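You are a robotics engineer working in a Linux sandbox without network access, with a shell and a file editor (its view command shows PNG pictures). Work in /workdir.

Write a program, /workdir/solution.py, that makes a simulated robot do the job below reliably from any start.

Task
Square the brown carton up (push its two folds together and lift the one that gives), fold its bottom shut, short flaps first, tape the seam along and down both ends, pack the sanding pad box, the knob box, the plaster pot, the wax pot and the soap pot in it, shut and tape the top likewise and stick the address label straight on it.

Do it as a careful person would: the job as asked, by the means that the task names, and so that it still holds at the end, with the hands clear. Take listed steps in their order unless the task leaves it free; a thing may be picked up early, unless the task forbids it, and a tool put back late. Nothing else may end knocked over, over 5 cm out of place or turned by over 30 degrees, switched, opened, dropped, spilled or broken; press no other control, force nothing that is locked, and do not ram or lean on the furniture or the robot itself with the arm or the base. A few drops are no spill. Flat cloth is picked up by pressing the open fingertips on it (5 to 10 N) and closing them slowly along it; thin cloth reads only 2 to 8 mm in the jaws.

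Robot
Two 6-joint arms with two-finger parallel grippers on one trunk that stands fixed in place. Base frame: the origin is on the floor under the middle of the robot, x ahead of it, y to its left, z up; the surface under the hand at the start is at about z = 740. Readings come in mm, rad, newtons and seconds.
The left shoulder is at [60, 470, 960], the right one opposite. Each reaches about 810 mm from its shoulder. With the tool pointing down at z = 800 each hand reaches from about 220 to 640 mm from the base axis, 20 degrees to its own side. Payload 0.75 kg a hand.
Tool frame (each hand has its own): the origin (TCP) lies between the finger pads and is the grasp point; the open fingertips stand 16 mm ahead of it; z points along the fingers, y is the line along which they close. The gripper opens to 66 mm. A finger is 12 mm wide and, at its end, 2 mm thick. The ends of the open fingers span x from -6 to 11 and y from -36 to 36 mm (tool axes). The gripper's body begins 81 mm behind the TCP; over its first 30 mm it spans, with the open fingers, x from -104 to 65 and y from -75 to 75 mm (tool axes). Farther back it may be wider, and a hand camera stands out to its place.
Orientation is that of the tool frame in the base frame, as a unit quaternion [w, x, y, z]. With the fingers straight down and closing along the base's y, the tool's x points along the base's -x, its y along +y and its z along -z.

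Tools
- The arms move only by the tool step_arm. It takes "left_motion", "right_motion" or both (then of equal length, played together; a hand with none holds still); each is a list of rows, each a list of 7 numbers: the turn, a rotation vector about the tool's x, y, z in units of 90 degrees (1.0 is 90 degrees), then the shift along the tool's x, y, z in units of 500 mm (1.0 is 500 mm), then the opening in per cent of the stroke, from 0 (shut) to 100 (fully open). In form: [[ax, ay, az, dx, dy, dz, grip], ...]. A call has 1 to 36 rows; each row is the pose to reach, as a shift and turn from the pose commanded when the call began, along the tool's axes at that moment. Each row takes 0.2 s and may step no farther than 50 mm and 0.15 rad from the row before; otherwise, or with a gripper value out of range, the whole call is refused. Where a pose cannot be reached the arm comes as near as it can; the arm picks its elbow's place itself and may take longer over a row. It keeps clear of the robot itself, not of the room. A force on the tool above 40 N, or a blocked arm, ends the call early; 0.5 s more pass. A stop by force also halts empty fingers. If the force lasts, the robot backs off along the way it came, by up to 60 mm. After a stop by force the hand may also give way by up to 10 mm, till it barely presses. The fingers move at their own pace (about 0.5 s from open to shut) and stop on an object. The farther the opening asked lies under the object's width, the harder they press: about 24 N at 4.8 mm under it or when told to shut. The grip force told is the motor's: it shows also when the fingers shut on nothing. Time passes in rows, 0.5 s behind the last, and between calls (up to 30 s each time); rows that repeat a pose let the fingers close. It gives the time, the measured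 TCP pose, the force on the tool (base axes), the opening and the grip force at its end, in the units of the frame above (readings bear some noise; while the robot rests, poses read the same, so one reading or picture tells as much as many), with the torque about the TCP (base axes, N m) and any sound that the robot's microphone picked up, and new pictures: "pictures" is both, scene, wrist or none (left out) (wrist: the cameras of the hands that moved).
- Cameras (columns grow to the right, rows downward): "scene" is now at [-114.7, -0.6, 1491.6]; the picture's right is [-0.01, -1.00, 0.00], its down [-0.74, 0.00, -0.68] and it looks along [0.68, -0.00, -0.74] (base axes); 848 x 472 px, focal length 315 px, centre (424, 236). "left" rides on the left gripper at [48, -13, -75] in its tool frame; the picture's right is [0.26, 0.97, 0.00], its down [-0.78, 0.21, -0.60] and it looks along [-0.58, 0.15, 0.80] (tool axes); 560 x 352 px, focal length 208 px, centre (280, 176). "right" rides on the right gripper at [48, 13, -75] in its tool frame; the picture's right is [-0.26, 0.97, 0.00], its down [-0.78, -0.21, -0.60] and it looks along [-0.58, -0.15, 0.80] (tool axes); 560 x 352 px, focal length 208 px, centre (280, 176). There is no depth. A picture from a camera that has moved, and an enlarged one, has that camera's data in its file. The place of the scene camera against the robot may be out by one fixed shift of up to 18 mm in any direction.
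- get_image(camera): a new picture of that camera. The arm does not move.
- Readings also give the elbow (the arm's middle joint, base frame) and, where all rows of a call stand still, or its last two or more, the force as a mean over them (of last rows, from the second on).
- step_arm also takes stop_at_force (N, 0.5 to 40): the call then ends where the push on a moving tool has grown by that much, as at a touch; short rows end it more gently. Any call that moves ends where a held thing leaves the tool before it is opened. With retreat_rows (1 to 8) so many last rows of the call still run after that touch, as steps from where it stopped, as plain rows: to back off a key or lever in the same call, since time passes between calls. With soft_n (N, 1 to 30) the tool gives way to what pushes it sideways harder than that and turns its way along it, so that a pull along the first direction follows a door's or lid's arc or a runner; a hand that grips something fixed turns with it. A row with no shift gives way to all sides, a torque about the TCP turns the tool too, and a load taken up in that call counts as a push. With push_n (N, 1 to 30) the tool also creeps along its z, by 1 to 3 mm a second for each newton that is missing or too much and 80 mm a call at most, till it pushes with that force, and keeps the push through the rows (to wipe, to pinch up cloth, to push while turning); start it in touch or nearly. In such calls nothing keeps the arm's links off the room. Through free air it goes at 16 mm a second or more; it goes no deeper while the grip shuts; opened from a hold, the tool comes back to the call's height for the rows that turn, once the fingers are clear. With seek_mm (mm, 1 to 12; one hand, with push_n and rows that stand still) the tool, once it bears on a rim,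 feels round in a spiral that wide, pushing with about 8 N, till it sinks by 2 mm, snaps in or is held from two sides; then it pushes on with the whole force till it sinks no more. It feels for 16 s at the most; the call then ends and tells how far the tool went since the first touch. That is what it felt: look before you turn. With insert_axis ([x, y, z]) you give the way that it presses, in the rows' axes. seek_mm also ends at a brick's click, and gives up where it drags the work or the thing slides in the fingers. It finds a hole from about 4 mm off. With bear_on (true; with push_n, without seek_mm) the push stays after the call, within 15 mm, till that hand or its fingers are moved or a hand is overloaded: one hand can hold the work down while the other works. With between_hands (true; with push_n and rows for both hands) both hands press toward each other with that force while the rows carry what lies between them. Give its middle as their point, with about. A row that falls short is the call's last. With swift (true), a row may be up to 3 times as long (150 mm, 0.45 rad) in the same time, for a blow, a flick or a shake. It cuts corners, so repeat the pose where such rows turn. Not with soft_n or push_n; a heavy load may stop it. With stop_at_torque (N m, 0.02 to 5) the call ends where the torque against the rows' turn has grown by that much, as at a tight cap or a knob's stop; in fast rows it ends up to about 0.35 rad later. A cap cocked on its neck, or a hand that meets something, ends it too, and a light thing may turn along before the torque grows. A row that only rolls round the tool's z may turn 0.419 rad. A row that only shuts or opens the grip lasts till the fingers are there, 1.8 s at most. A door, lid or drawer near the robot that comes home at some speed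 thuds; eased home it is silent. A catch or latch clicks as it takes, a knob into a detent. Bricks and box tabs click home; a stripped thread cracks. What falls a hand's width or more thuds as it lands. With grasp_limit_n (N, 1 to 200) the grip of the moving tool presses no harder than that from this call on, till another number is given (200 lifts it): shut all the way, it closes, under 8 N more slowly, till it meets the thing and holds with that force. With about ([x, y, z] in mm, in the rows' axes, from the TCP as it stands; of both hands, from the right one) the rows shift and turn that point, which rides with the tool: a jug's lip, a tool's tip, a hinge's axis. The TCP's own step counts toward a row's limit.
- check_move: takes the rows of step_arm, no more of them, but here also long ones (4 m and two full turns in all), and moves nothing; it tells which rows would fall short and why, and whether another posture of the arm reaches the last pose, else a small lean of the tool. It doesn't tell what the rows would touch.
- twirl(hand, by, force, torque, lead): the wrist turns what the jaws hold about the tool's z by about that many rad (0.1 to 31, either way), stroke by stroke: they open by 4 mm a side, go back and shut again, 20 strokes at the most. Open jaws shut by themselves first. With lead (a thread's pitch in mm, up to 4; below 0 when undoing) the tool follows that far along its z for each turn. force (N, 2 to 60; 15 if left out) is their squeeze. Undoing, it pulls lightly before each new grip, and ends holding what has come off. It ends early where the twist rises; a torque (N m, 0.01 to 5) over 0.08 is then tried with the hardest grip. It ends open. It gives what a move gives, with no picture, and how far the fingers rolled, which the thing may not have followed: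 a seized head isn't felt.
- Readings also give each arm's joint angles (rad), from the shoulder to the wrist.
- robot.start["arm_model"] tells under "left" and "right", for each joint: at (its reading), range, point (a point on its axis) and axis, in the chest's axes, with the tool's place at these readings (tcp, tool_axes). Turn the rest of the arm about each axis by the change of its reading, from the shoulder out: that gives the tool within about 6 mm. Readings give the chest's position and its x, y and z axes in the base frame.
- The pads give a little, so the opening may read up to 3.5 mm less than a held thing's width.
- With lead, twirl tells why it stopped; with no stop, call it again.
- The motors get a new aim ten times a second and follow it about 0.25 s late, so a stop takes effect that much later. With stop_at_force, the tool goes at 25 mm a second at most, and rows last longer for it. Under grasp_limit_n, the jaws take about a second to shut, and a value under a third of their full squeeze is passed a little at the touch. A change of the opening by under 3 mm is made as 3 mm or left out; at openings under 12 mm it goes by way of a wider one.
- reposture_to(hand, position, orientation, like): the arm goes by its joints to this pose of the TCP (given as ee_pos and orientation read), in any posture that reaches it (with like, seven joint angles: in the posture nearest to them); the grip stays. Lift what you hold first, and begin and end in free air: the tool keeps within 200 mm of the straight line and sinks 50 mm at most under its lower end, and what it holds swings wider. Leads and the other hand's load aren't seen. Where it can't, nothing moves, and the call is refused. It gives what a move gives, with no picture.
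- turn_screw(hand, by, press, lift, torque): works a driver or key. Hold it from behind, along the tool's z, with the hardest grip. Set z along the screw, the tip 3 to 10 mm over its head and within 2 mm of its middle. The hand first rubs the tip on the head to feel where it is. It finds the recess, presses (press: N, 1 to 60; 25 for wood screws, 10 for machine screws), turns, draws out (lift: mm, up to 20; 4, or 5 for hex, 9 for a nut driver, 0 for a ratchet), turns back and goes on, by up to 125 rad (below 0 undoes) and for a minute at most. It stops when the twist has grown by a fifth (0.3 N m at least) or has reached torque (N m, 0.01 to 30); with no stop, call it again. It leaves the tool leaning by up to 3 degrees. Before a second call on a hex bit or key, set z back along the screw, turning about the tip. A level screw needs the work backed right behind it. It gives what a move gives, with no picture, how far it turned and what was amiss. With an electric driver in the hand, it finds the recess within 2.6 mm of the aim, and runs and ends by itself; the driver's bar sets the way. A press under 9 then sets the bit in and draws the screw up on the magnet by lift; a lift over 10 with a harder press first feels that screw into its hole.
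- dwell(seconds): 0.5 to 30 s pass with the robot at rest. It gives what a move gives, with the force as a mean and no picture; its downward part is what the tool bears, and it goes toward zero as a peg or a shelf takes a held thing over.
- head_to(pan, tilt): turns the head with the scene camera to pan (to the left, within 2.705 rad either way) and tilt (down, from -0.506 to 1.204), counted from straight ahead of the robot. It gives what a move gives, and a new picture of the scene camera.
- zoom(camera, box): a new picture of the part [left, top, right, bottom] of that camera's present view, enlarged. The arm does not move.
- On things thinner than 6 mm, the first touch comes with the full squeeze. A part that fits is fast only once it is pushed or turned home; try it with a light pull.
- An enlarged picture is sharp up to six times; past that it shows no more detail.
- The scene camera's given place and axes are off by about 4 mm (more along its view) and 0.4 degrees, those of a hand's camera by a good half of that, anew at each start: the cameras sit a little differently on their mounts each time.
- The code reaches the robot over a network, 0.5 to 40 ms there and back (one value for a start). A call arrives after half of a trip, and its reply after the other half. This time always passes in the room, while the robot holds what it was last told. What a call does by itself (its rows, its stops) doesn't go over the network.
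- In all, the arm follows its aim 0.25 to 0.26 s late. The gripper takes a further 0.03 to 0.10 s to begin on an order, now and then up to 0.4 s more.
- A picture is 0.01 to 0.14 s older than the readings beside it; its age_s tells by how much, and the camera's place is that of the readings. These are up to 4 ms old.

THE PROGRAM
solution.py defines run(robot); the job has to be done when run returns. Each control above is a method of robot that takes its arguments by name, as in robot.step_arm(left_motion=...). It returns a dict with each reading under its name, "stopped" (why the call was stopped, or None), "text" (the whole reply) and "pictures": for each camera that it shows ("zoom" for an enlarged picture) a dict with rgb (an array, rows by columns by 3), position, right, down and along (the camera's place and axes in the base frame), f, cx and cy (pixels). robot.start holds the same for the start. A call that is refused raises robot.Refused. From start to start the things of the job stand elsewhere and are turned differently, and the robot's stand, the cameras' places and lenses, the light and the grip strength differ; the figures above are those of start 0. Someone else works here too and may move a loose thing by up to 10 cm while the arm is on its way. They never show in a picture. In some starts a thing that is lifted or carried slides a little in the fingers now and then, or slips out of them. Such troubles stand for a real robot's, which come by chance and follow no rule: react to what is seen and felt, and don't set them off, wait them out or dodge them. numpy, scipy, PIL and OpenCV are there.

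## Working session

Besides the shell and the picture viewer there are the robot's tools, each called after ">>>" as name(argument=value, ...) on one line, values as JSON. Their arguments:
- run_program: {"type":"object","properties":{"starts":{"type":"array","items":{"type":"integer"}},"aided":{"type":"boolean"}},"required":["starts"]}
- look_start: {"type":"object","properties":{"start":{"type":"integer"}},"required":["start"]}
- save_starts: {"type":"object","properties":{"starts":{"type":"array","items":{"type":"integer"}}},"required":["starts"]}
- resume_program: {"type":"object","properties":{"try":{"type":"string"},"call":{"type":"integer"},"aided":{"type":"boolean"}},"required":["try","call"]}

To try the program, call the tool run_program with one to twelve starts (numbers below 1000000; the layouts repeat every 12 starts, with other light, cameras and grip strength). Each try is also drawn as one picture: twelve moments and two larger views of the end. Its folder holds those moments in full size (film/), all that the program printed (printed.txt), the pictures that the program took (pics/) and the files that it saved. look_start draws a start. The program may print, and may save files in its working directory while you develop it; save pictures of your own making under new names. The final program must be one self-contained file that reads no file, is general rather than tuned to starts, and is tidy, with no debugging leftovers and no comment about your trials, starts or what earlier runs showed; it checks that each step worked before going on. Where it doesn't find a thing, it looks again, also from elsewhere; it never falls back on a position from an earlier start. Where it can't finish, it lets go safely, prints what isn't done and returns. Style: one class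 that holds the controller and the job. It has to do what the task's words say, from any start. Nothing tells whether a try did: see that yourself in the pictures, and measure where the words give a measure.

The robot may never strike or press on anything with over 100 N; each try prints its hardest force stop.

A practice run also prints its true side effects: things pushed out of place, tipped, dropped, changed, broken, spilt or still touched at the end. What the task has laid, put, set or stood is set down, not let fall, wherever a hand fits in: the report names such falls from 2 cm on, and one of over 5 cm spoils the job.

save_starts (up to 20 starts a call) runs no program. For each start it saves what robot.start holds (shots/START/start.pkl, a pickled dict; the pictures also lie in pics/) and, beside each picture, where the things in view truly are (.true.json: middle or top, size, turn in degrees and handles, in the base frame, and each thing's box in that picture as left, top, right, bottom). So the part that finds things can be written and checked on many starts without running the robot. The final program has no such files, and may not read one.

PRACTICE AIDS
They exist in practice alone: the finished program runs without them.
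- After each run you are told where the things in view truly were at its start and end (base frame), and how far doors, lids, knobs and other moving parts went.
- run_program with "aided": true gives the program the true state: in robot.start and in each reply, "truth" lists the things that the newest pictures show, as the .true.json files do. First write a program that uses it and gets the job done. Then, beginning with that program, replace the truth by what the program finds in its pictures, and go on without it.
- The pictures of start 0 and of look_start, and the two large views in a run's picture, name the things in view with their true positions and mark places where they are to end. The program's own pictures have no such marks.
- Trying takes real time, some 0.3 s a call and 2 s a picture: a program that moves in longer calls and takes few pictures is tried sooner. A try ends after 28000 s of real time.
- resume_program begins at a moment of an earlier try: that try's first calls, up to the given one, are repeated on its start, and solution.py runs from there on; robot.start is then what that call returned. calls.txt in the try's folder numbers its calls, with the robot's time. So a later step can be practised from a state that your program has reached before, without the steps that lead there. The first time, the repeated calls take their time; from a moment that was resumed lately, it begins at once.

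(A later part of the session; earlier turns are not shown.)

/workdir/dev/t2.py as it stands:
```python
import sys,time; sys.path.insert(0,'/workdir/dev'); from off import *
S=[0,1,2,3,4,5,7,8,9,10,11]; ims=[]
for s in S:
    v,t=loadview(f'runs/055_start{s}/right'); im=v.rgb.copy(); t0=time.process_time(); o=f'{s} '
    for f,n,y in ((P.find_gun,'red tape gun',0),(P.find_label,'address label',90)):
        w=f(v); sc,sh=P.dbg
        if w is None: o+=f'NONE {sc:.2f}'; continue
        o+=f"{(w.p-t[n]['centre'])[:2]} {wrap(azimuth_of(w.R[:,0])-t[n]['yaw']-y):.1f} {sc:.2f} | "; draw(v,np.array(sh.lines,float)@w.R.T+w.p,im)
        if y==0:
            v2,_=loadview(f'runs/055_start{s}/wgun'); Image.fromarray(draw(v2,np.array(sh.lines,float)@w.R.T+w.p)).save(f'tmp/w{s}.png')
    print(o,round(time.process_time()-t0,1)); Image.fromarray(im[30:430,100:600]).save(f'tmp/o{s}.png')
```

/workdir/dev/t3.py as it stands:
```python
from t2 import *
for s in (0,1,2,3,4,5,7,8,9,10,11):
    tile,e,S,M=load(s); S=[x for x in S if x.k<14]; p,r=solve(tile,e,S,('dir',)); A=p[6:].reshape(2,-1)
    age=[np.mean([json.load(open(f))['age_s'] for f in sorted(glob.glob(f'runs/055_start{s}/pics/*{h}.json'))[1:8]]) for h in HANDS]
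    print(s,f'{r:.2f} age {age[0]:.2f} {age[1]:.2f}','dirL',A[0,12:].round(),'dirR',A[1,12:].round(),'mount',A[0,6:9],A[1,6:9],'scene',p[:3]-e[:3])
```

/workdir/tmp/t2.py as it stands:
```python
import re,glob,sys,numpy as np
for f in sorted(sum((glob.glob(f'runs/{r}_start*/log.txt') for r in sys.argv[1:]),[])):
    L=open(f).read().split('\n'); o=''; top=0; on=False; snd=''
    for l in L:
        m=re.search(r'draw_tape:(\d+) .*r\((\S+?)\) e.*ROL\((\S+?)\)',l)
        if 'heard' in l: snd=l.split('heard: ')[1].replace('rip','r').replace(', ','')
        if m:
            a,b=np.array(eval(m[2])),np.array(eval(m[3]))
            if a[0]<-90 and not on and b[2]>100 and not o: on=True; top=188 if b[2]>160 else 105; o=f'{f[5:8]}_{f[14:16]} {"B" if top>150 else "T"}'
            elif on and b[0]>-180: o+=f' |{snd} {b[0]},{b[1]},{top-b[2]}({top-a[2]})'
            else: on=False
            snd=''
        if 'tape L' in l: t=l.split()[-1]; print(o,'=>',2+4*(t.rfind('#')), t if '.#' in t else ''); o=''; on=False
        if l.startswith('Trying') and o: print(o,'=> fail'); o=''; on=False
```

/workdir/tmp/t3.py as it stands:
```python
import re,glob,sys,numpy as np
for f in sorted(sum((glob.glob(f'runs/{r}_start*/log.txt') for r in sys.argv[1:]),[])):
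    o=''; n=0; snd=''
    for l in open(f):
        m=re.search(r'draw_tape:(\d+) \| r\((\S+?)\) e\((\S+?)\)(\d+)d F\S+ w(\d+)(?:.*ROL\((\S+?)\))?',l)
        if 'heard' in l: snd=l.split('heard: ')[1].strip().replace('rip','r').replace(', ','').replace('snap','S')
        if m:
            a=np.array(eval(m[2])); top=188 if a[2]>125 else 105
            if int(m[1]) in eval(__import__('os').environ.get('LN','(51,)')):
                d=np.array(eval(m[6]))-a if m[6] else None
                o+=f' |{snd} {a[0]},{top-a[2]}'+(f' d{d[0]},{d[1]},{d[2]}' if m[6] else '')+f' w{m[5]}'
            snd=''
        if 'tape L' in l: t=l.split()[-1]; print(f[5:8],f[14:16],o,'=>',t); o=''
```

```bash
cd /workdir && for s in 29 35 46; do echo S$s; awk '/== step 4 /{p=1} /== step 6 /{p=0} p' runs/074_start$s/log.txt | grep -v withdraw | head -34 | cut -c1-200; done
```

```text
S29
== step 4 fold the short bottom flaps
[107] see carton (402,-37)-37.6 0.51  | true (398,-38)-38.0
[109] unmoved spread_long_flaps 0.40 0.40
[115] fold_short_flaps:23 | l(-130,-69,241) e(2,-0,-4)0d F(-1,-1,1) w66 | r(131,-70,239) e(-0,1,-6)1d F(12,4,0) w66 || (343,-110,876)-37/90 bb-1.4 fb-1.4 lb-1.0 lw89
[120] fold_short_flaps:25 | l(-69,-63,194) e(5,1,-3)1d F(1,-3,13) w66 | r(69,-68,190) e(-4,2,-6)3d F(0,3,13) w64 || (342,-109,876)-37/90 bb-1.4 fb6 lb107 lw89 rb108
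[122] fold_short_flaps:26 | r(61,-42,199) e(-9,2,-2)3d F(-10,-5,15) w50 || (344,-107,876)-37/90 bb-1.4 fb58 lb107 lw89 rb100
[124] fold_short_flaps:27 | l(-136,-61,222) e(2,1,5)0d F(2,-7,-0) w66 || (344,-106,876)-38/90 bb-1.4 fb64 lb88 lw91 rb104
[126] fold_short_flaps:28 | l(-68,-52,244) e(0,-0,11)1d F(2,-6,1) w0 || (344,-106,876)-38/90 bb-1.4 fb64 ft-1.8 lb88 lw91 rb104
[131] fold_short_flaps:30 | l(-66,-43,222) e(2,-1,-0)1d F(3,-7,-1) w0 || (344,-106,876)-38/90 bb-1.4 fb64 ft-1.8 lb88 lw91 rb104
   [133] MOVED brown carton (344,-106,876) -38.0 -> (356,-97,876) -39.0 90
[133] fold_short_flaps:31 | r(71,-71,190) e(-4,-2,-6)4d F(4,4,10) w64 || (356,-97,876)-39/90 bb-1.4 fb43 ft-6 lb86 lw92 rb108
[135] fold_short_flaps:32 | r(135,-63,220) e(-1,1,3)0d F(-11,-4,-0) w66 || (366,-99,876)-40/90 bb-1.4 fb37 lb83 lw92 rb92
   [137] MOVED brown carton (366,-99,876) -40.0 -> (381,-78,876) -45.0 90
[137] fold_short_flaps:33 | l(-68,-31,193) e(-1,-1,2)0d F(-1,-0,11) w0 || (381,-78,876)-45/90 bb-1.3 fb35 ft-1.3 lb83 lw92 rb89
[139] fold_short_flaps:34 | r(140,-54,314) e(1,1,-2)1d F(1,0,-2) w66 || (381,-78,876)-45/90 bb-1.3 fb35 ft-1.3 lb83 lw92 rb89
[142] fold_short_flaps:36 | l(-68,-60,246) e(1,2,-1)0d F(-2,7,-1) w0 || (380,-74,876)-46/90 bb-1.3 fb34 ft-1.3 lb83 lw92 rb89
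[144] fold_short_flaps:37 | l(-117,-50,327) e(-2,-1,-1)0d F(1,-1,-3) w0 | r(160,-128,337) e(1,0,1)0d F(10,3,2) w66 || (380,-74,876)-46/90 bb-1.3 fb34 lb83 lw92 rb89
[147] see carton (442,-12)-44.9 0.45  | true (440,-12)-46.0
[148] resemblance 0.46
[149] resemblance 0.36
== saved c4 at call 149 t 276.1 wall 582
== step 5 shut and tape the bottom
[150] see carton (442,-11)-44.6 0.45  | true (440,-12)-46.0
   [157] MOVED brown carton (380,-75,877) -45.0 -> (362,-116,877) -34.0 90
[161] see carton (411,-46)-30.4 0.51  | true (406,-46)-31.0
[167] unmoved shut_long_flaps 0.43 0.43
   [168] MOVED brown carton (361,-120,876) -31.0 -> (389,-111,876) -26.0 90
[177] see carton (423,-30)-25.2 0.50  | true (424,-32)-26.0
      gap seen True
Trying to shut and tape the bottom: the long flaps are not shut.
[186] see carton (424,-28)-25.2 0.47  | true (426,-32)-26.0
   [192] MOVED brown carton (386,-107,876) -21.0 -> (364,-125,877) -24.0 90
[196] see carton (400,-46)-24.4 0.48  | true (402,-48)-24.0
[206] see carton (402,-45)-24.4 0.46  | true (403,-48)-24.0
S35
== step 4 fold the short bottom flaps
[109] see carton (397,-45)-38.4 0.54  | true (398,-42)-38.0
[111] unmoved spread_long_flaps 0.44 0.44
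[118] fold_short_flaps:23 | l(-133,-69,244) e(-0,1,-2)0d F(0,-0,3) w66 | r(134,-70,245) e(1,-1,-1)0d F(12,5,-1) w66 || (344,-112,876)-38/90 bb-1.4 fb-1.3 lw90
[120] fold_short_flaps:25 | l(-70,-64,195) e(3,-0,-1)1d F(2,-4,16) w65 | r(72,-70,192) e(-2,-2,-4)2d F(-4,-1,14) w65 || (347,-115,876)-37/90 bb-1.4 fb3.7 lb107 lw90 rb108
[122] fold_short_flaps:26 | r(63,-42,199) e(-8,1,-2)3d F(-12,-6,15) w49 || (349,-113,876)-38/90 bb-1.4 fb59 lb107 lw90 rb100
[124] fold_short_flaps:27 | l(-134,-59,215) e(4,1,-2)1d F(2,-6,-1) w66 || (348,-108,876)-39/90 bb-1.4 fb64 ft-2.9 lb87 lw92 rb104
[126] fold_short_flaps:28 | l(-67,-51,235) e(1,-0,2)0d F(2,-5,1) w0 || (348,-108,876)-39/90 bb-1.4 fb64 ft-2.9 lb87 lw92 rb104
[128] fold_short_flaps:30 | l(-66,-43,224) e(2,-1,2)0d F(2,-6,0) w0 || (348,-108,876)-39/90 bb-1.4 fb64 ft-2.9 lb87 lw92 rb104
   [130] MOVED brown carton (348,-108,876) -39.0 -> (362,-101,877) -41.0 90
[130] fold_short_flaps:31 | r(73,-72,190) e(-3,-4,-6)3d F(3,3,11) w65 || (362,-101,877)-41/90 bb-1.4 fb40 ft-7 lb84 lw92 rb109
[132] fold_short_flaps:32 | r(135,-63,218) e(-1,-0,1)0d F(-12,-4,-1) w66 || (373,-105,876)-41/90 bb-1.4 fb34 lb83 lw92 rb91
   [134] MOVED brown carton (373,-105,876) -41.0 -> (386,-87,876) -47.0 90
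[134] fold_short_flaps:33 | l(-67,-31,195) e(-0,-2,3)1d F(-3,1,16) w0 || (386,-87,876)-47/90 bb-1.3 fb35 ft-0.8 lb83 lw92 rb89
[136] fold_short_flaps:34 | r(140,-56,314) e(0,0,-2)1d F(-1,-0,-4) w66 || (386,-87,876)-47/90 bb-1.3 fb34 ft-0.8 lb83 lw92 rb89
[139] fold_short_flaps:36 | l(-67,-58,243) e(3,2,-5)1d F(-1,7,-1) w0 || (385,-84,876)-48/90 bb-1.3 fb34 ft-1.1 lb82 lw92 rb88
[141] fold_short_flaps:37 | l(-116,-48,322) e(1,0,-6)1d F(1,1,-4) w0 | r(161,-130,337) e(1,-1,1)0d F(11,2,2) w66 || (385,-84,876)-48/90 bb-1.3 fb34 ft-1.1 lb82 lw92 rb88
[144] see carton (443,-25)-46.1 0.46  | true (447,-23)-48.0
[145] resemblance 0.47
[146] resemblance 0.35
== saved c4 at call 146 t 267.5 wall 567
== step 5 shut and tape the bottom
[147] see carton (443,-25)-46.4 0.47  | true (447,-23)-48.0
   [154] MOVED brown carton (388,-84,876) -46.0 -> (372,-114,876) -34.0 90
[158] see carton (414,-45)-30.1 0.49  | true (414,-43)-31.0
[164] unmoved shut_long_flaps 0.42 0.42
   [165] MOVED brown carton (370,-118,876) -31.0 -> (419,-78,874) -24.0 90
[174] see carton (441,-6)-24.4 0.36  | true (446,-6)-23.0
Trying to shut and tape the bottom: the long flaps are not shut.
[182] see carton (439,-6)-22.5 0.49  | true (448,-7)-24.0
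   [188] MOVED brown carton (416,-85,876) -17.0 -> (374,-124,879) -22.0 90
[192] see carton (401,-47)-23.8 0.41  | true (410,-46)-23.0
[203] see carton (402,-47)-24.4 0.42  | true (410,-46)-24.0
[213] see carton (400,-48)-24.6 0.42  | true (408,-46)-24.0
S46
== step 4 fold the short bottom flaps
WRIST
[125] see carton (502,61)-18.7 0.39  | true (395,-44)-39.0
[126] see carton (397,-48)-39.3 0.56  | true (395,-44)-39.0
[128] unmoved spread_long_flaps 0.43 0.43
[135] fold_short_flaps:23 | l(-132,-71,249) e(-1,-0,3)0d F(-1,-2,2) w66 | r(132,-70,236) e(-0,-0,-10)1d F(12,4,0) w66 || (339,-113,876)-40/90 bb-1.4 fb-1.4 lw92
[140] fold_short_flaps:25 | l(-70,-63,194) e(4,1,-2)1d F(2,-4,17) w66 | r(72,-70,191) e(-3,-2,-5)3d F(-1,2,14) w65 || (342,-116,876)-40/90 bb-1.4 fb4 lb107 lw92 rb109
[142] fold_short_flaps:26 | r(65,-44,197) e(-7,-1,-4)3d F(-13,-5,12) w47 || (344,-113,876)-40/90 bb-1.4 fb60 lb107 lw92 rb101
[144] fold_short_flaps:27 | l(-134,-60,216) e(3,1,-2)0d F(2,-6,-1) w66 || (343,-110,876)-41/90 bb-1.4 fb65 lb87 lw92 rb105
[146] fold_short_flaps:28 | l(-67,-51,237) e(1,-1,3)1d F(1,-5,1) w0 || (343,-110,876)-41/90 bb-1.4 fb65 lb87 lw92 rb105
[149] fold_short_flaps:30 | l(-67,-43,220) e(1,0,-2)0d F(1,-3,2) w0 || (343,-110,876)-41/90 bb-1.4 fb65 lb87 lw92 rb105
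   [151] MOVED brown carton (343,-110,876) -41.0 -> (356,-100,876) -44.0 90
[151] fold_short_flaps:31 | r(73,-73,190) e(-3,-4,-6)4d F(4,3,9) w65 || (356,-100,876)-44/90 bb-1.4 fb40 ft-6 lb84 lw92 rb109
[153] fold_short_flaps:32 | r(136,-62,220) e(-0,0,3)1d F(-10,-3,-2) w66 || (364,-103,876)-44/90 bb-1.4 fb36 lb83 lw92 rb97
   [155] MOVED brown carton (364,-103,876) -44.0 -> (379,-85,876) -50.0 90
[155] fold_short_flaps:33 | l(-67,-30,193) e(1,-0,2)1d F(-3,3,14) w0 || (379,-85,876)-50/90 bb-1.3 fb35 ft-1.6 lb83 lw92 rb89
[157] fold_short_flaps:34 | r(139,-57,320) e(-1,1,5)0d F(-12,-5,-3) w66 || (378,-85,876)-50/90 bb-1.3 fb35 ft-1.5 lb83 lw92 rb89
[160] fold_short_flaps:36 | l(-69,-58,243) e(2,3,-5)1d F(-1,6,-1) w0 || (377,-82,876)-51/90 bb-1.3 fb35 ft-1.4 lb83 lw92 rb89
[162] fold_short_flaps:37 | l(-118,-52,323) e(-3,-1,-5)1d F(1,-0,-4) w0 | r(163,-130,339) e(1,-1,3)1d F(12,3,3) w66 || (377,-82,876)-51/90 bb-1.3 fb35 lb83 lw92 rb89
[165] see carton (442,-28)-50.5 0.44  | true (442,-24)-51.0
[166] resemblance 0.42
[167] resemblance 0.33
== saved c4 at call 167 t 326.0 wall 668
== step 5 shut and tape the bottom
[168] see carton (442,-28)-50.5 0.42  | true (442,-24)-51.0
   [174] MOVED brown carton (378,-80,876) -50.0 -> (367,-113,876) -33.0 90
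[178] see carton (411,-45)-30.7 0.49  | true (411,-40)-31.0
[184] unmoved shut_long_flaps 0.43 0.43
[194] see carton (412,-36)-29.7 0.48  | true (416,-32)-30.0
      gap seen False
[196] see tape gun (419,-281)-3.4 0.65  | true (423,-278)-2.0
      check [-1.3  0. ] 0.82
[212] draw_tape:20 | r(174,-2,210) e(1,0,-4)1d F(2,1,-1) w22 || (374,-109,876)-30/90 bb90 fb90 lb90 lw91 rb90 ROL(169,13,207)
[214] draw_tape:24 | r(171,-4,162) e(3,1,-18)2d F(6,4,-1) w22 || (374,-109,876)-30/90 bb90 fb90 lb90 lw91 rb90 ROL(167,12,159)
```

```bash
cd /workdir && diff tmp/src_072/55_fold.py src/55_fold.py | head -150
```

```text
31c31
<         self.carton = Way(vec(*lying, TABLE), turn(Z, -90))
---
>         self.carton = standing_at(*lying, -90)
38c38
<         self.carton = Way(vec(*middle, TABLE) + 5 * X, turn(Z, -89))
---
>         self.carton = standing_at(*middle + (5, 0), -89)
50,55c50,55
<         start, azimuth, goal, height = self.carton.p[:2], azimuth_of(self.carton.R[:, 0]), WORK_PLACE[base], base + 52.5
<         path = [self.pinch(start + f * (goal - start), height + up, azimuth + f * (WORK_AZIMUTH - azimuth))
<                 for f, up in ((0, 0), (0, 12), (0.25, 12), (0.5, 12), (0.75, 12), (1, 12), (1, -1))]
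<         self.take_short_flaps(path[0])
<         self.move(**self.per_hand(path[1:-1]), step=20, swing=5)
<         self.carton = Way(vec(*goal, TABLE), turn(Z, WORK_AZIMUTH))
---
>         start, goal, height = vec(*self.carton.p[:2], azimuth_of(self.carton.R[:, 0])), OPEN_PLACE[base], base + 52.5
>         places = [*np.linspace(start, goal, 5), goal]
>         path = [self.pinch(place[:2], height + up, place[2]) for place, up in zip(places, (12, 12, 12, 12, 12, -1))]
>         self.take_short_flaps(self.pinch(start[:2], height, start[2]))
>         self.move(**self.per_hand(path[:-1]), step=20, swing=5)
>         self.carton = standing_at(*goal)
58c58
<         self.move(**self.pinch(goal, height, WORK_AZIMUTH, depth=-50, grip=60.0), step=20)
---
>         self.move(**self.pinch(goal[:2], height, goal[2], depth=-50, grip=60.0), step=20)
73c73
<     def corners(carton, height, force=0.0, out=0.0, dip=34, top=-Z):
---
>     def corners(carton, height, force=0.0, out=0.0, dip=34, top=-Z, askew=0.0):
77c77
<                              carton.R @ frame(heading(48 - 90 * SIDE[hand], dip), x=top), 100.0,
---
>                              carton.R @ frame(heading(48 + askew - 90 * SIDE[hand], dip), x=top), 100.0,
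82,85c82,89
<         start, goal = self.carton, Way(vec(*WORK_PLACE[base], TABLE), turn(Z, WORK_AZIMUTH))
<         height = max(82, base + 40)
<         approach = [self.corners(start, up, 0, out) for up, out in ((290, 62), (height, 50), (height, 12))]
<         leave = [self.corners(goal, up, 0, out) for up, out in ((height, 0), (height + 4, 45), (290, 62))]
---
>         start, goal, height = self.carton, standing_at(*SHUT_PLACE), max(82, base + 40)
>         askew = np.clip(-34 - azimuth_of(start.R[:, 0]), -20, 0)   # keeps the wrists within their limits
> 
>         def corners(carton, *arguments):
>             return self.corners(carton, *arguments, askew=askew if carton is start else -4)
> 
>         approach = [corners(start, up, 0, out) for up, out in ((290, 62), (height, 50), (height, 12))]
>         leave = [corners(goal, up, 0, out) for up, out in ((height, 0), (height + 4, 45), (290, 62))]
90,91c94,95
<         self.move(**self.per_hand([self.corners(start, height, force) for force in (0, 4)]), step=4)
<         self.move(**self.corners(goal, height, 4), step=8, swing=3)
---
>         self.move(**self.per_hand([corners(start, height, force) for force in (0, 4)]), step=4)
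>         self.move(**corners(goal, height, 4), step=8, swing=3)
99,100c103,105
<         leeway, bring = (12, self.lift_into_place) if state is OPEN else (24, self.slide_into_place)
<         for _ in range(3):
---
>         place, leeway, bring = ((OPEN_PLACE[base], (12, 4), self.lift_into_place) if state is OPEN
>                                 else (SHUT_PLACE, (15, 3), self.slide_into_place))
>         for _ in range(4):
102,103c107,108
<             off, askew = carton.p[:2] - WORK_PLACE[base], azimuth_of(carton.R[:, 0]) - WORK_AZIMUTH
<             if np.linalg.norm(off) < leeway and abs(askew) < leeway / 3:
---
>             off = np.linalg.norm(carton.p[:2] - place[:2]), abs(azimuth_of(carton.R[:, 0]) - place[2])
>             if np.less(off, leeway).all():
110c115
<         middle, low, high = Way(vec(410, -15, TABLE), turn(Z, 102 - azimuth_of(DIAGONAL))), 82, 106
---
>         middle, low, high = standing_at(410, -15, 102 - azimuth_of(DIAGONAL)), 82, 106
159a165,171
>     @staticmethod
>     def on_flap(rim, flap, along, pointing, angle, radius, force=0.0):
>         """The shut fingers on the outside of the near (-1) or far (1) long flap, so far from its hinge."""
>         out, down = heading(-90 * flap, angle - 90), heading(-90 * flap, angle)
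>         return tip_at(rim.p + rim.R @ (vec(along, 85 * flap, 0) + radius * out - 5 * down),
>                       rim.R @ frame(heading(*pointing), x=-Z), 0.0, force * rim.R @ down)
> 
192,194c204,209
<         near_long = [self.fork(rim, 'right', down, roll, gap, push=(0, 0, -press))
<                      for roll, gap in ((30, 66), (50, 66), (65, 66), (80, 66), (92, 66), (92, 42))]
<         leave = [both(tip, roll, 66) for tip, roll in (((32, 52, 10), 25), ((-25, 56, 42), 20), ((-35, 60, 125), 10))]
---
>         # The right outer finger rolls the long flap over the short ones; the left hand then creases it right down.
>         over = [self.fork(rim, 'right', down, roll, gap, push=(0, 0, -press))
>                 for roll, gap in ((30, 66), (50, 66), (65, 66), (80, 66), (92, 66), (92, 44))]
>         out = self.per_hand([both((20, 48, 4), 30, 66), both((-26, 52, 20), 25, 66, splay=3)])
>         crease = [self.on_flap(rim, -1, along, (0, 45), *stage) for along, *stage in (
>             (-146, 15, 80), (-68, 25, 66), (-68, 40, 58), (-68, 54, 55), (-68, 72, 55, 4), (-68, 90, 55, 8))]
199,204c214,225
<         self.move(right=near_long, swing=4, ramp=True)
<         self.wait(15)
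<         self.move(right=near_long[::-1], swing=5, ramp=True)
<         self.move(**self.per_hand(leave[:2]), step=10)
<         self.move(**leave[2], step=20)
<         self.shift(vec(-30, 70, 20), vec(-30, -70, 20))
---
>         self.move(right=over, swing=4, ramp=True)
>         self.move(left=out['left'], step=8)
>         self.move(left=crease[:3], step=15)
>         self.settle('left', within=2.5)
>         self.move(left=crease[3], step=5)
>         self.move(right=over[::-1], swing=5, ramp=True)
>         self.move(right=out['right'], step=8)
>         self.move(left=crease[4:], step=5)
>         self.move(right=self.fork(rim, 'right', (-28, 60, 125), 10, 66, splay=8), step=20)
>         self.wait(8)
>         self.move(left=crease[:0:-1], step=8)
>         self.shift(vec(-30, 40, 80), vec(-30, -70, 20))
221,229c242,244
< 
<         def push(hand, along, pointing, angle, radius, force):
<             out, down = heading(-90 * SIDE[hand], angle - 90), heading(-90 * SIDE[hand], angle)
<             return tip_at(rim.p + rim.R @ (vec(along, 85 * SIDE[hand], 0) + radius * out - 5 * down),
<                           rim.R @ frame(pointing, x=-Z), 0.0, force * rim.R @ down)
< 
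<         near = [push('right', -24, heading(120, 45), angle, 62, force)
<                 for angle, force in ((-3, 0), (25, 0), (45, 3), (60, 5), (75, 6), (90, 9))]
<         far = [push('left', -58, heading(-38, 57), *stage) for stage in (
---
>         near = [self.on_flap(rim, -1, -24, (120, 45), angle, 62, force)
>                 for angle, force in ((-3, 0), (25, 0), (45, 2), (60, 4), (75, 6), (90, 9))]
>         far = [self.on_flap(rim, 1, -58, (-38, 57), *stage) for stage in (
```

```bash
cd /workdir && for s in 29 31 36 46; do echo S$s; awk '/== step 5 /{p=1} p' runs/074_start$s/log.txt | grep -E "see carton|Trying|MOVED brown|== step" | sed -E 's/see carton //; s/MOVED brown carton//; s/ 0\.[0-9]+ +\| true//' | cut -c1-70 | head -36 | paste - - - | cut -c1-220; done; LN='(51,)' python tmp/t3.py 074 2>&1 | head -30
```

```text
S29
== step 5 shut and tape the bottom	[150] (442,-11)-44.6 (440,-12)-46.0	   [157]  (380,-75,877) -45.0 -> (362,-116,877) -34.0 90
[161] (411,-46)-30.4 (406,-46)-31.0	   [168]  (361,-120,876) -31.0 -> (389,-111,876) -26.0 90	[177] (423,-30)-25.2 (424,-32)-26.0
Trying to shut and tape the bottom: the long flaps are not shut.	[186] (424,-28)-25.2 (426,-32)-26.0	   [192]  (386,-107,876) -21.0 -> (364,-125,877) -24.0 90
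[196] (400,-46)-24.4 (402,-48)-24.0	[206] (402,-45)-24.4 (403,-48)-24.0	[217] (401,-45)-24.6 (403,-48)-24.0
Trying to shut and tape the bottom: the carton does not come to its wo	[234] (400,-47)-25.0 (399,-47)-25.0	[244] (400,-47)-24.4 (402,-49)-24.0
[255] (401,-46)-24.6 (402,-48)-25.0	[266] (400,-43)-25.3 (402,-46)-25.0	Trying to shut and tape the bottom: the carton does not come to its wo
[284] (401,-45)-25.4 (400,-47)-26.0	[294] (400,-44)-25.4 (402,-46)-26.0	[304] (400,-47)-24.6 (402,-49)-25.0
[314] (400,-45)-25.4 (402,-46)-26.0	Trying to shut and tape the bottom: the carton does not come to its wo	[331] (400,-45)-24.6 (400,-46)-25.0
[342] (403,-45)-25.0 (404,-46)-25.0	[353] (399,-46)-24.6 (400,-48)-25.0	[364] (400,-45)-25.3 (402,-46)-25.0
Trying to shut and tape the bottom: the carton does not come to its wo		
S31
== step 5 shut and tape the bottom	[151] (441,-25)-45.0 (436,-20)-46.0	   [158]  (381,-84,876) -44.0 -> (364,-114,876) -33.0 90
[162] (414,-47)-30.4 (407,-42)-31.0	   [168]  (363,-117,876) -31.0 -> (374,-109,876) -29.0 90	[177] (415,-37)-28.7 (415,-33)-29.0
[212] (416,-36)-28.4 (415,-34)-29.0	[263] (418,-33)-27.8 (416,-30)-28.0	Trying to shut and tape the bottom: tape is missing on the left end.
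[276] (417,-33)-28.1 (417,-30)-28.0	   [283]  (378,-109,876) -25.0 -> (366,-121,877) -27.0 90	[287] (403,-47)-27.1 (404,-44)-27.0
[297] (404,-46)-26.7 (403,-44)-27.0	[308] (402,-47)-26.0 (402,-44)-26.0	Trying to shut and tape the bottom: the carton does not come to its wo
[326] (403,-47)-25.8 (404,-44)-26.0	[336] (403,-48)-25.4 (402,-44)-25.0	[347] (403,-48)-25.1 (404,-44)-25.0
[357] (401,-48)-25.8 (401,-46)-26.0	Trying to shut and tape the bottom: the carton does not come to its wo	[374] (404,-47)-25.8 (404,-45)-26.0
[384] (403,-48)-25.7 (402,-45)-26.0	[395] (403,-48)-25.8 (403,-46)-26.0	[405] (401,-47)-25.8 (402,-44)-26.0
Trying to shut and tape the bottom: the carton does not come to its wo	[422] (402,-48)-25.8 (403,-46)-26.0	[433] (401,-48)-25.4 (401,-45)-25.0
[443] (403,-48)-25.4 (403,-45)-25.0	[454] (403,-48)-25.1 (402,-45)-25.0	Trying to shut and tape the bottom: the carton does not come to its wo
S36
== step 5 shut and tape the bottom	[155] (443,-23)-45.7 (444,-25)-48.0	   [161]  (385,-87,876) -46.0 -> (367,-118,876) -34.0 90
[165] (413,-46)-30.4 (410,-48)-31.0	   [172]  (366,-123,876) -31.0 -> (395,-114,876) -26.0 90	[181] (427,-32)-24.7 (430,-35)-26.0
[215] (427,-32)-25.0 (430,-35)-26.0	[265] (429,-27)-23.8 (432,-31)-25.0	Trying to shut and tape the bottom: tape is missing on the left end.
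[278] (428,-28)-24.4 (434,-32)-25.0	   [284]  (401,-114,876) -21.0 -> (373,-131,878) -25.0 90	[288] (403,-50)-25.8 (406,-53)-26.0
[298] (402,-48)-25.8 (406,-52)-26.0	[308] (403,-48)-26.4 (407,-52)-27.0	Trying to shut and tape the bottom: the carton does not come to its wo
[325] (403,-49)-27.6 (409,-52)-28.0	[336] (404,-47)-27.0 (408,-50)-28.0	[347] (403,-48)-26.7 (407,-52)-27.0
[357] (403,-50)-27.8 (406,-52)-28.0	Trying to shut and tape the bottom: the carton does not come to its wo	[374] (402,-47)-28.4 (408,-52)-29.0
[390] (405,-47)-28.4 (408,-47)-29.0	[424] (404,-45)-27.4 (406,-50)-29.0	[473] (405,-43)-27.8 (408,-46)-28.0
== step 6 turn the carton over	[479] (405,-43)-27.8 (408,-46)-28.0	[481] (405,-43)-27.8 (408,-46)-28.0
[492] (404,-48)-26.7 (407,-52)-28.0	[502] (404,-49)-26.4 (406,-52)-27.0	[512] (403,-48)-26.4 (406,-52)-27.0
Trying to turn the carton over: the carton does not come to its work p	[529] (403,-49)-27.0 (408,-52)-28.0	[531] (403,-49)-27.3 (408,-52)-28.0
[542] (404,-48)-26.0 (406,-52)-27.0	[552] (403,-49)-26.4 (406,-52)-27.0	[563] (404,-48)-26.4 (408,-50)-27.0
S46
== step 5 shut and tape the bottom	[168] (442,-28)-50.5 (442,-24)-51.0	   [174]  (378,-80,876) -50.0 -> (367,-113,876) -33.0 90
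[178] (411,-45)-30.7 (411,-40)-31.0	[194] (412,-36)-29.7 (416,-32)-30.0	[231] (412,-37)-30.4 (416,-33)-30.0
   [264]  (374,-115,876) -30.0 -> (378,-102,876) -30.0 90	[282] (416,-29)-29.0 (420,-26)-30.0	== step 6 turn the carton over
[288] (416,-29)-29.3 (420,-26)-30.0	[290] (416,-29)-29.3 (420,-26)-30.0	[300] (405,-45)-29.0 (409,-42)-30.0
[314] (408,-15)-111.3 (410,-12)-111.0	== step 7 pack the sanding pad box	[320] (409,-15)-112.1 (410,-12)-111.0
[321] (412,-17)-112.2 (410,-12)-111.0	   [329]  (491,-44,792) -111.0 -> (457,35,803) -39.0 90	[334] (403,-36)-39.0 (404,-32)-38.0
== step 8 pack the knob box	[368] (404,-37)-39.0 (404,-32)-38.0	== step 9 pack the plaster pot
[401] (402,-35)-38.7 (404,-32)-38.0	== step 10 pack the wax pot	[434] (402,-35)-38.7 (404,-32)-38.0
== step 11 pack the soap pot	[468] (402,-35)-38.7 (404,-32)-38.0	== step 12 fold the short top flaps
[503] (402,-35)-38.4 (404,-32)-38.0	[540] (400,-38)-38.1 (402,-36)-38.0	== step 13 shut and tape the top
[543] (403,-37)-37.7 (402,-36)-38.0	[553] (406,-42)-31.6 (410,-40)-32.0	[568] (407,-42)-31.6 (410,-40)-32.0
[608] (406,-42)-31.6 (410,-40)-32.0	[658] (409,-42)-31.5 (412,-40)-31.0	== step 14 lay the label on the carton
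074 31  => #########........
074 36  => #########........
074 36  => #############....
074 46  => #############....
074 46  => #################
```

```bash
cd /workdir && cat tmp/t3.py; for s in 31 36 46; do echo S$s; grep -E "draw_tape:(4[4-9]|5[0-9])|tape L" runs/074_start$s/log.txt | head -22 | sed -E 's/\|\| \([0-9,-]+\)[-0-9]+\/[0-9]+ bb.*ROL/ROL/' | cut -c1-150; done
```

```text
import re,glob,sys,numpy as np
for f in sorted(sum((glob.glob(f'runs/{r}_start*/log.txt') for r in sys.argv[1:]),[])):
    o=''; n=0; snd=''
    for l in open(f):
        m=re.search(r'draw_tape:(\d+) \| r\((\S+?)\) e\((\S+?)\)(\d+)d F\S+ w(\d+)(?:.*ROL\((\S+?)\))?',l)
        if 'heard' in l: snd=l.split('heard: ')[1].strip().replace('rip','r').replace(', ','').replace('snap','S')
        if m:
            a=np.array(eval(m[2])); top=188 if a[2]>125 else 105
            if int(m[1]) in eval(__import__('os').environ.get('LN','(51,)')):
                d=np.array(eval(m[6]))-a if m[6] else None
                o+=f' |{snd} {a[0]},{top-a[2]}'+(f' d{d[0]},{d[1]},{d[2]}' if m[6] else '')+f' w{m[5]}'
            snd=''
        if 'tape L' in l: t=l.split()[-1]; print(f[5:8],f[14:16],o,'=>',t); o=''
S31
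[221] draw_tape:44 | l(-12,63,194) e(-1,2,5)1d F(-3,5,20) w0 || (371,-115,876)-29/90 bb90 bt-3.5 fb90 lb90 lw90
[223] draw_tape:45 | r(-34,-2,197) e(-4,-2,-3)1d F(-0,-8,-2) w22 ROL(-30,-0,199)
[225] draw_tape:46 | r(-108,-1,196) e(-3,-4,-4)1d F(1,-7,0) w22 ROL(-103,-1,199)
[227] draw_tape:48 | r(-170,-2,184) e(-6,-2,-12)2d F(2,-13,-7) w22 ROL(-174,-2,180)
[229] draw_tape:50 | r(-156,11,189) e(-1,-1,9)3d F(3,-11,-4) w22 ROL(-161,11,184)
[231] draw_tape:50 | r(-150,6,180) e(-1,1,10)3d F(0,1,-2) w22 ROL(-153,6,175)
[233] draw_tape:52 | r(-129,2,174) e(3,2,5)3d F(-6,13,-6) w22 ROL(-138,-6,161)
[235] draw_tape:52 | r(-127,2,167) e(4,1,9)3d F(-5,5,-2) w22 ROL(-137,-5,151)
[237] draw_tape:52 | r(-127,1,149) e(4,2,5)4d F(-6,14,-5) w22 ROL(-138,-7,133)
[239] draw_tape:52 | r(-126,0,140) e(4,2,6)4d F(-5,14,-6) w22 ROL(-138,-6,124)
[241] draw_tape:53 | r(-123,-2,144) e(3,-1,11)4d F(-4,12,-2) w22 ROL(-145,-8,133)
[243] draw_tape:54 | r(-196,-9,187) e(-2,-1,-2)2d F(1,0,-8) w22 ROL(-217,-15,182)
[245] draw_tape:56 | l(-13,92,223) e(-1,3,-6)1d F(1,-1,-2) w0 | r(-186,1,238) e(-0,-3,4)1d F(-2,-10,-10) w22 ROL(-207,-0,233)
[247] draw_tape:57 | l(-102,213,288) e(-3,2,-0)1d F(7,-2,1) w0 || (376,-107,876)-28/90 bb90 bt0.9 fb90 lb90 lw90 rb90
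[250] draw_tape:59 | r(151,-2,244) e(0,-5,5)1d F(-11,-7,-11) w22 ROL(132,4,241)
      tape L #########........
S36
[224] draw_tape:44 | l(-9,65,195) e(2,2,6)1d F(-4,5,16) w0 || (393,-119,876)-26/90 bb90 bt-3.0 fb90 lb90 lw91
[226] draw_tape:45 | r(-36,-1,201) e(-5,-2,2)1d F(-2,-7,-1) w22 ROL(-35,-3,200)
[228] draw_tape:46 | r(-111,-1,200) e(-4,-2,2)1d F(0,-7,-1) w22 ROL(-111,-3,199)
[230] draw_tape:48 | r(-172,-2,189) e(-7,-1,-6)2d F(2,-10,-6) w22 ROL(-173,-4,186)
[232] draw_tape:50 | r(-158,10,193) e(-2,1,13)3d F(2,-6,-4) w22 ROL(-157,8,191)
[234] draw_tape:50 | r(-151,7,183) e(-2,3,16)3d F(-0,-0,-1) w22 ROL(-151,5,181)
[236] draw_tape:52 | r(-128,3,175) e(4,3,10)4d F(-6,13,-5) w22 ROL(-131,-2,166)
[238] draw_tape:52 | r(-128,2,169) e(5,5,17)3d F(-4,2,-1) w22 ROL(-131,-2,161)
[240] draw_tape:52 | r(-128,0,149) e(5,5,12)3d F(-6,11,-6) w22 ROL(-132,-5,139)
[242] draw_tape:52 | r(-127,0,140) e(5,4,12)4d F(-6,11,-7) w22 ROL(-131,-5,131)
[244] draw_tape:53 | r(-123,-3,142) e(3,0,14)4d F(-4,11,-4) w22 ROL(-136,-9,135)
[246] draw_tape:54 | r(-197,-8,190) e(-3,-1,6)2d F(-0,1,-7) w22 ROL(-211,-11,188)
[248] draw_tape:56 | l(-10,94,225) e(2,3,-3)1d F(-1,1,-3) w0 | r(-185,2,244) e(-1,-3,11)2d F(-3,-9,-10) w22 ROL(-200,1,243)
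[250] draw_tape:57 | l(-89,221,291) e(3,2,2)1d F(6,-3,1) w0 || (397,-111,876)-25/90 bb90 bt0.9 fb90 lb90 lw91 rb90
[253] draw_tape:59 | r(154,0,251) e(-1,-4,12)2d F(-6,-4,-7) w22 ROL(141,-3,249)
      tape L #########........
[433] draw_tape:44 | l(-10,63,195) e(1,1,7)1d F(-4,4,16) w0 || (365,-130,876)-29/90 bb90 bt-1.4 fb90 lb90 lw91
[435] draw_tape:45 | r(-32,-1,202) e(-2,-2,2)0d F(-1,-7,-0) w22 ROL(-29,-6,200)
[437] draw_tape:46 | r(-109,-0,199) e(-4,-1,-1)0d F(1,-8,1) w22 ROL(-105,-5,199)
[439] draw_tape:48 | r(-170,-3,185) e(-7,0,-12)2d F(3,-10,-6) w22 ROL(-169,-6,183)
[441] draw_tape:50 | r(-157,9,188) e(-2,1,8)3d F(3,-11,-6) w22 ROL(-155,6,187)
[443] draw_tape:50 | r(-152,7,181) e(-2,2,11)3d F(-0,0,-1) w22 ROL(-150,4,179)
S46
[240] draw_tape:44 | l(-12,60,194) e(-2,-1,6)1d F(-2,4,22) w0 || (372,-113,876)-30/90 bb90 bt-2.8 fb90 lb90 lw91
[242] draw_tape:45 | r(-34,-0,201) e(-4,-2,1)1d F(-2,-8,-1) w22 ROL(-37,3,199)
[244] draw_tape:46 | r(-109,0,200) e(-3,-2,1)1d F(2,-10,1) w22 ROL(-111,2,198)
[246] draw_tape:48 | r(-173,-2,185) e(-8,1,-10)2d F(2,-14,-8) w22 ROL(-175,-2,182)
[248] draw_tape:50 | r(-157,9,190) e(-0,-0,11)2d F(1,-8,-4) w22 ROL(-159,10,187)
[250] draw_tape:50 | r(-150,5,180) e(-1,2,11)3d F(0,1,-2) w22 ROL(-152,6,177)
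[252] draw_tape:52 | r(-131,3,173) e(2,3,5)3d F(-7,13,-6) w22 ROL(-134,4,168)
[254] draw_tape:52 | r(-129,1,163) e(4,2,7)3d F(-6,11,-3) w22 ROL(-133,0,156)
[256] draw_tape:52 | r(-129,-1,151) e(3,2,7)3d F(-7,16,-5) w22 ROL(-133,-2,144)
[258] draw_tape:52 | r(-128,1,140) e(3,2,6)4d F(-6,13,-5) w22 ROL(-134,1,132)
[260] draw_tape:53 | r(-126,-1,141) e(2,0,9)3d F(-4,13,-4) w22 ROL(-140,0,135)
[262] draw_tape:54 | r(-200,-9,191) e(-5,-0,1)1d F(-1,2,-8) w22 ROL(-213,-6,190)
[264] draw_tape:56 | l(-11,91,220) e(0,1,-8)1d F(1,-1,-2) w0 | r(-187,-1,241) e(-1,-3,8)1d F(-1,-11,-11) w22 ROL(-197,1,240)
[266] draw_tape:57 | l(-103,210,288) e(0,1,-1)0d F(6,-3,1) w0 || (378,-102,876)-30/90 bb90 bt1.9 fb90 lb90 lw91 rb90
[269] draw_tape:59 | r(153,2,250) e(1,-2,11)1d F(-10,-6,-11) w22 ROL(143,8,248)
      tape L #############....
[617] draw_tape:44 | l(-10,65,110) e(1,2,5)1d F(-4,9,20) w0 || (457,33,792)-32/90 bt90 fb90 ft90 lb90 lt90 lw91 rt90
[619] draw_tape:45 | r(-21,1,114) e(5,-4,-5)2d F(-1,-7,3) w22 ROL(-19,5,115)
[621] draw_tape:46 | r(-97,1,110) e(6,-2,-9)2d F(2,-8,4) w22 || (457,33,792)-32/90 bt90 fb90 ft90 lb90 lt90 lw91 rt90 ROL(-91,5,115)
[623] draw_tape:48 | r(-161,-5,91) e(2,-0,-25)4d F(2,-13,-5) w22 || (457,33,792)-32/90 bt90 fb90 ft90 lb90 lt90 lw91 rt90 ROL(-164,-2,89)
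[625] draw_tape:50 | r(-147,13,93) e(10,3,-8)4d F(3,-14,-3) w22 || (457,33,792)-32/90 bt90 fb90 ft90 lb90 lt90 lw91 rt90 ROL(-150,16,90)
[627] draw_tape:50 | r(-139,5,95) e(11,3,-6)4d F(2,-9,-2) w22 || (457,33,792)-32/90 bt90 fb90 ft90 lb90 lt90 lw91 rt90 ROL(-142,7,91)
```

```bash
cd /workdir && cat tmp/t2.py; python tmp/t2.py 072 073 074 2>&1 | cut -c1-230
```

```text
import re,glob,sys,numpy as np
for f in sorted(sum((glob.glob(f'runs/{r}_start*/log.txt') for r in sys.argv[1:]),[])):
    L=open(f).read().split('\n'); o=''; top=0; on=False; snd=''
    for l in L:
        m=re.search(r'draw_tape:(\d+) .*r\((\S+?)\) e.*ROL\((\S+?)\)',l)
        if 'heard' in l: snd=l.split('heard: ')[1].replace('rip','r').replace(', ','')
        if m:
            a,b=np.array(eval(m[2])),np.array(eval(m[3]))
            if a[0]<-90 and not on and b[2]>100 and not o: on=True; top=188 if b[2]>160 else 105; o=f'{f[5:8]}_{f[14:16]} {"B" if top>150 else "T"}'
            elif on and b[0]>-180: o+=f' |{snd} {b[0]},{b[1]},{top-b[2]}({top-a[2]})'
            else: on=False
            snd=''
        if 'tape L' in l: t=l.split()[-1]; print(o,'=>',2+4*(t.rfind('#')), t if '.#' in t else ''); o=''; on=False
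        if l.startswith('Trying') and o: print(o,'=> fail'); o=''; on=False
072_34 B | -160,7,6(3) |r -131,1,10(-1) |r -132,0,31(18) |r -132,0,54(40) |snap -139,1,51(43) => 50 
072_34 T | -157,14,2(-4) |r -126,10,-6(-13) |r -84,14,-10(-4) |r -76,7,-10(7) | -71,12,-10(3) => 66 ###.......#######
072_34 T | -158,12,-1(-2) | -90,13,-11(-12) |r -85,12,-11(-4) | -79,7,-9(9) |r -73,12,-11(4) => 66 ####......#######
072_34 T | -157,11,1(0) | -90,15,-11(-14) |r -85,12,-11(-2) | -81,10,-10(6) |r -71,11,-11(5) => 66 ###.......#######
072_34 T | -158,14,0(-2) | -130,9,-5(-10) | -128,9,-6(-8) | -129,10,-6(-1) | -129,9,-4(1) | -130,11,-5(7) |snap -147,-13,63(56) => 66 ###.......#######
072_35 B | -156,8,3(0) | -109,9,-12(-17) |r -84,12,-11(-4) | -79,9,-10(3) |r -68,11,-12(0) => -2 
072_35 B | -159,6,7(3) | -124,6,-5(-10) | -124,7,-5(-8) | -125,5,-4(-1) | -124,4,-5(6) | -125,4,-4(9) |snap -140,-14,65(57) => -2 
072_35 B | -158,10,0(-5) |r -129,2,12(-3) |r -128,0,34(19) |r -130,-3,51(34) |snap -135,-3,52(40) => 54 
072_37 B | -162,4,8(5) |r -133,-1,14(1) |r -134,-2,41(25) | -132,-2,52(36) |snap -138,-2,50(40) => 50 
072_37 T | -159,8,9(7) |r -137,-2,21(1) |r -136,-5,41(20) |rsnapr -136,-9,59(37) |snap -145,-11,55(43) => 66 
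072_38 B | -163,6,4(2) |r -131,3,5(-4) |r -131,2,26(17) |r -130,-2,53(42) |snap -136,2,51(44) => 50 
072_38 T | -164,12,3(0) | -129,12,-5(-8) | -129,10,-4(-6) | -131,10,-3(2) | -132,9,-2(5) | -131,7,-2(13) |rsnapr -150,-9,67(58) => 66 
072_39 B | -167,1,4(2) |r -134,-5,13(-2) | -135,-9,32(15) |r -134,-7,50(32) |snap -143,-12,55(45) => 30 
072_39 B | -171,-1,3(1) |r -135,-14,14(0) | -135,-11,32(17) | -135,-13,47(31) |snap -142,-14,54(46) => 38 
072_39 T | -166,0,5(4) |r -138,-4,15(-2) |r -139,-4,35(17) |r -138,-8,53(34) |snaprsnap -147,-10,55(46) => 66 
072_42 B | -162,7,4(2) |r -132,7,2(-6) |r -133,8,29(17) |r -132,6,54(40) |snap -139,7,52(44) => 62 
072_45 B | -161,2,6(2) |r -129,-5,19(3) |r -129,-5,30(14) |r -131,-7,49(32) |snap -138,-9,54(44) => 50 
072_45 T | -159,5,7(5) |r -131,-1,17(2) |r -132,-3,44(25) |snapr -132,-2,53(34) |snaprsnaprsnap -138,-5,52(41) => 66 
073_29 B => 30 
073_29 B |r -175,-8,7(3) | -156,5,-1(-3) | -154,0,18(14) |r -140,-14,26(3) | -141,-22,45(20) | -142,-23,56(30) | -142,-24,63(36) |snap -157,-23,61(45) => 30 
073_29 B => 50 
073_29 T |r -174,0,17(7) | -157,14,16(6) | -149,5,23(14) |r -136,-6,34(5) |r -137,-9,46(17) |snapr -137,-12,58(28) |r -136,-13,67(39) | -156,-14,66(44) => 66 
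073_31 B => 54 
073_31 T |r -174,0,13(7) | -156,12,8(3) | -150,7,17(12) |r -139,-4,29(4) | -138,-8,41(17) |r -138,-10,53(28) |snapr -138,-11,66(41) |rsnap -154,-14,63(47) => 66 
073_34 B | -177,0,7(5) | -159,9,-2(-3) | -153,1,12(10) |r -133,-1,23(8) | -133,0,30(15) |r -134,1,50(33) | -133,-1,59(42) |snap -140,-1,55(46) => 58 
073_34 T | -169,-3,8(5) | -153,13,3(1) | -149,8,16(13) |r -137,2,24(4) | -135,1,33(15) |r -136,-2,54(34) |snapr -135,-4,59(39) |rsnap -143,-7,58(46) => 66 
073_35 B | -173,2,0(-3) | -153,8,-1(-5) | -151,8,15(10) |r -129,2,16(1) |r -129,-1,36(19) |r -129,-2,45(29) | -130,-1,54(37) |snap -133,-6,53(42) => 62 
073_35 T | -167,-2,6(3) | -156,15,3(-1) | -148,4,17(13) |r -132,1,20(5) |r -132,-3,34(16) |r -131,-5,48(30) |snapr -132,-7,60(42) |rsnap -141,-10,57(46) => 66 
073_36 B | -174,-8,4(2) | -156,7,1(-1) | -149,-1,8(5) |r -133,-5,31(9) |r -134,-12,43(20) | -133,-12,53(30) | -133,-13,66(42) |snap -144,-12,56(42) => 58 
073_36 T |r -172,-7,13(11) | -156,11,7(5) | -148,4,15(15) |r -131,-1,26(6) | -131,-4,35(15) |r -131,-7,51(30) | -131,-7,62(41) |snap -144,-12,59(46) => 66 
073_38 B | -175,2,-1(-1) | -156,12,-4(-5) | -153,7,15(14) |r -133,6,15(2) |r -133,1,32(18) |r -135,1,47(31) | -134,-1,56(40) |snap -139,-3,54(45) => 54 
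073_38 T | -176,0,3(3) | -161,15,-1(-3) | -158,7,15(13) |r -140,3,19(4) |r -141,-1,36(20) | -143,0,44(27) |rsnapr -140,0,57(40) |snap -151,-7,56(47) => 66 
073_39 B => -2 
073_39 B => 50 
073_39 T => 66 ..........#######
073_39 T => 66 ..........#######
073_39 T => 66 
073_42 B => 54 
073_42 T | -177,-6,9(7) | -162,12,7(5) | -151,0,15(14) |r -136,2,15(3) |r -134,0,32(19) |r -135,0,44(29) |snapr -133,-1,53(40) |snap -141,-3,55(47) => 66 .################
073_44 B | -173,-5,3(3) | -156,6,1(1) | -150,-1,11(12) |r -132,1,17(2) |r -132,-1,34(19) |r -132,0,47(31) | -131,-1,53(37) |snap -141,-8,54(44) => 50 
073_44 T | -172,-3,0(0) | -155,12,-4(-5) | -146,-2,15(14) |r -132,6,22(6) | -133,6,35(18) |r -131,4,46(30) | -131,4,52(37) |snaprsnap -141,0,55(46) => 66 
074_31 B |r -174,-2,8(4) | -161,11,4(-1) | -153,6,13(8) |r -138,-6,27(14) | -137,-5,37(21) | -138,-7,55(39) | -138,-6,64(48) |snap -145,-8,55(44) => 34 
074_36 B | -173,-4,2(-1) | -157,8,-3(-5) | -151,5,7(5) |r -131,-2,22(13) | -131,-2,27(19) | -132,-5,49(39) | -131,-5,57(48) |snap -136,-9,53(46) => 34 
074_36 B | -169,-6,5(3) | -155,6,1(0) | -150,4,9(7) |r -132,1,21(13) | -131,-1,32(22) |r -131,-4,47(38) | -132,-4,59(49) |snap -137,-4,53(45) => 50 
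074_46 B | -175,-2,6(3) | -159,10,1(-2) | -152,6,11(8) |r -134,4,20(15) |r -133,0,32(25) |r -133,-2,44(37) | -134,1,56(48) |snap -140,0,53(47) => 50 
074_46 T |r -164,-2,16(14) | -150,16,15(12) | -142,7,14(10) |r -133,-1,26(15) | -133,-2,30(18) |r -133,-2,48(36) |snapr -133,-4,66(53) |snap -139,-2,54(47) => 66 
```

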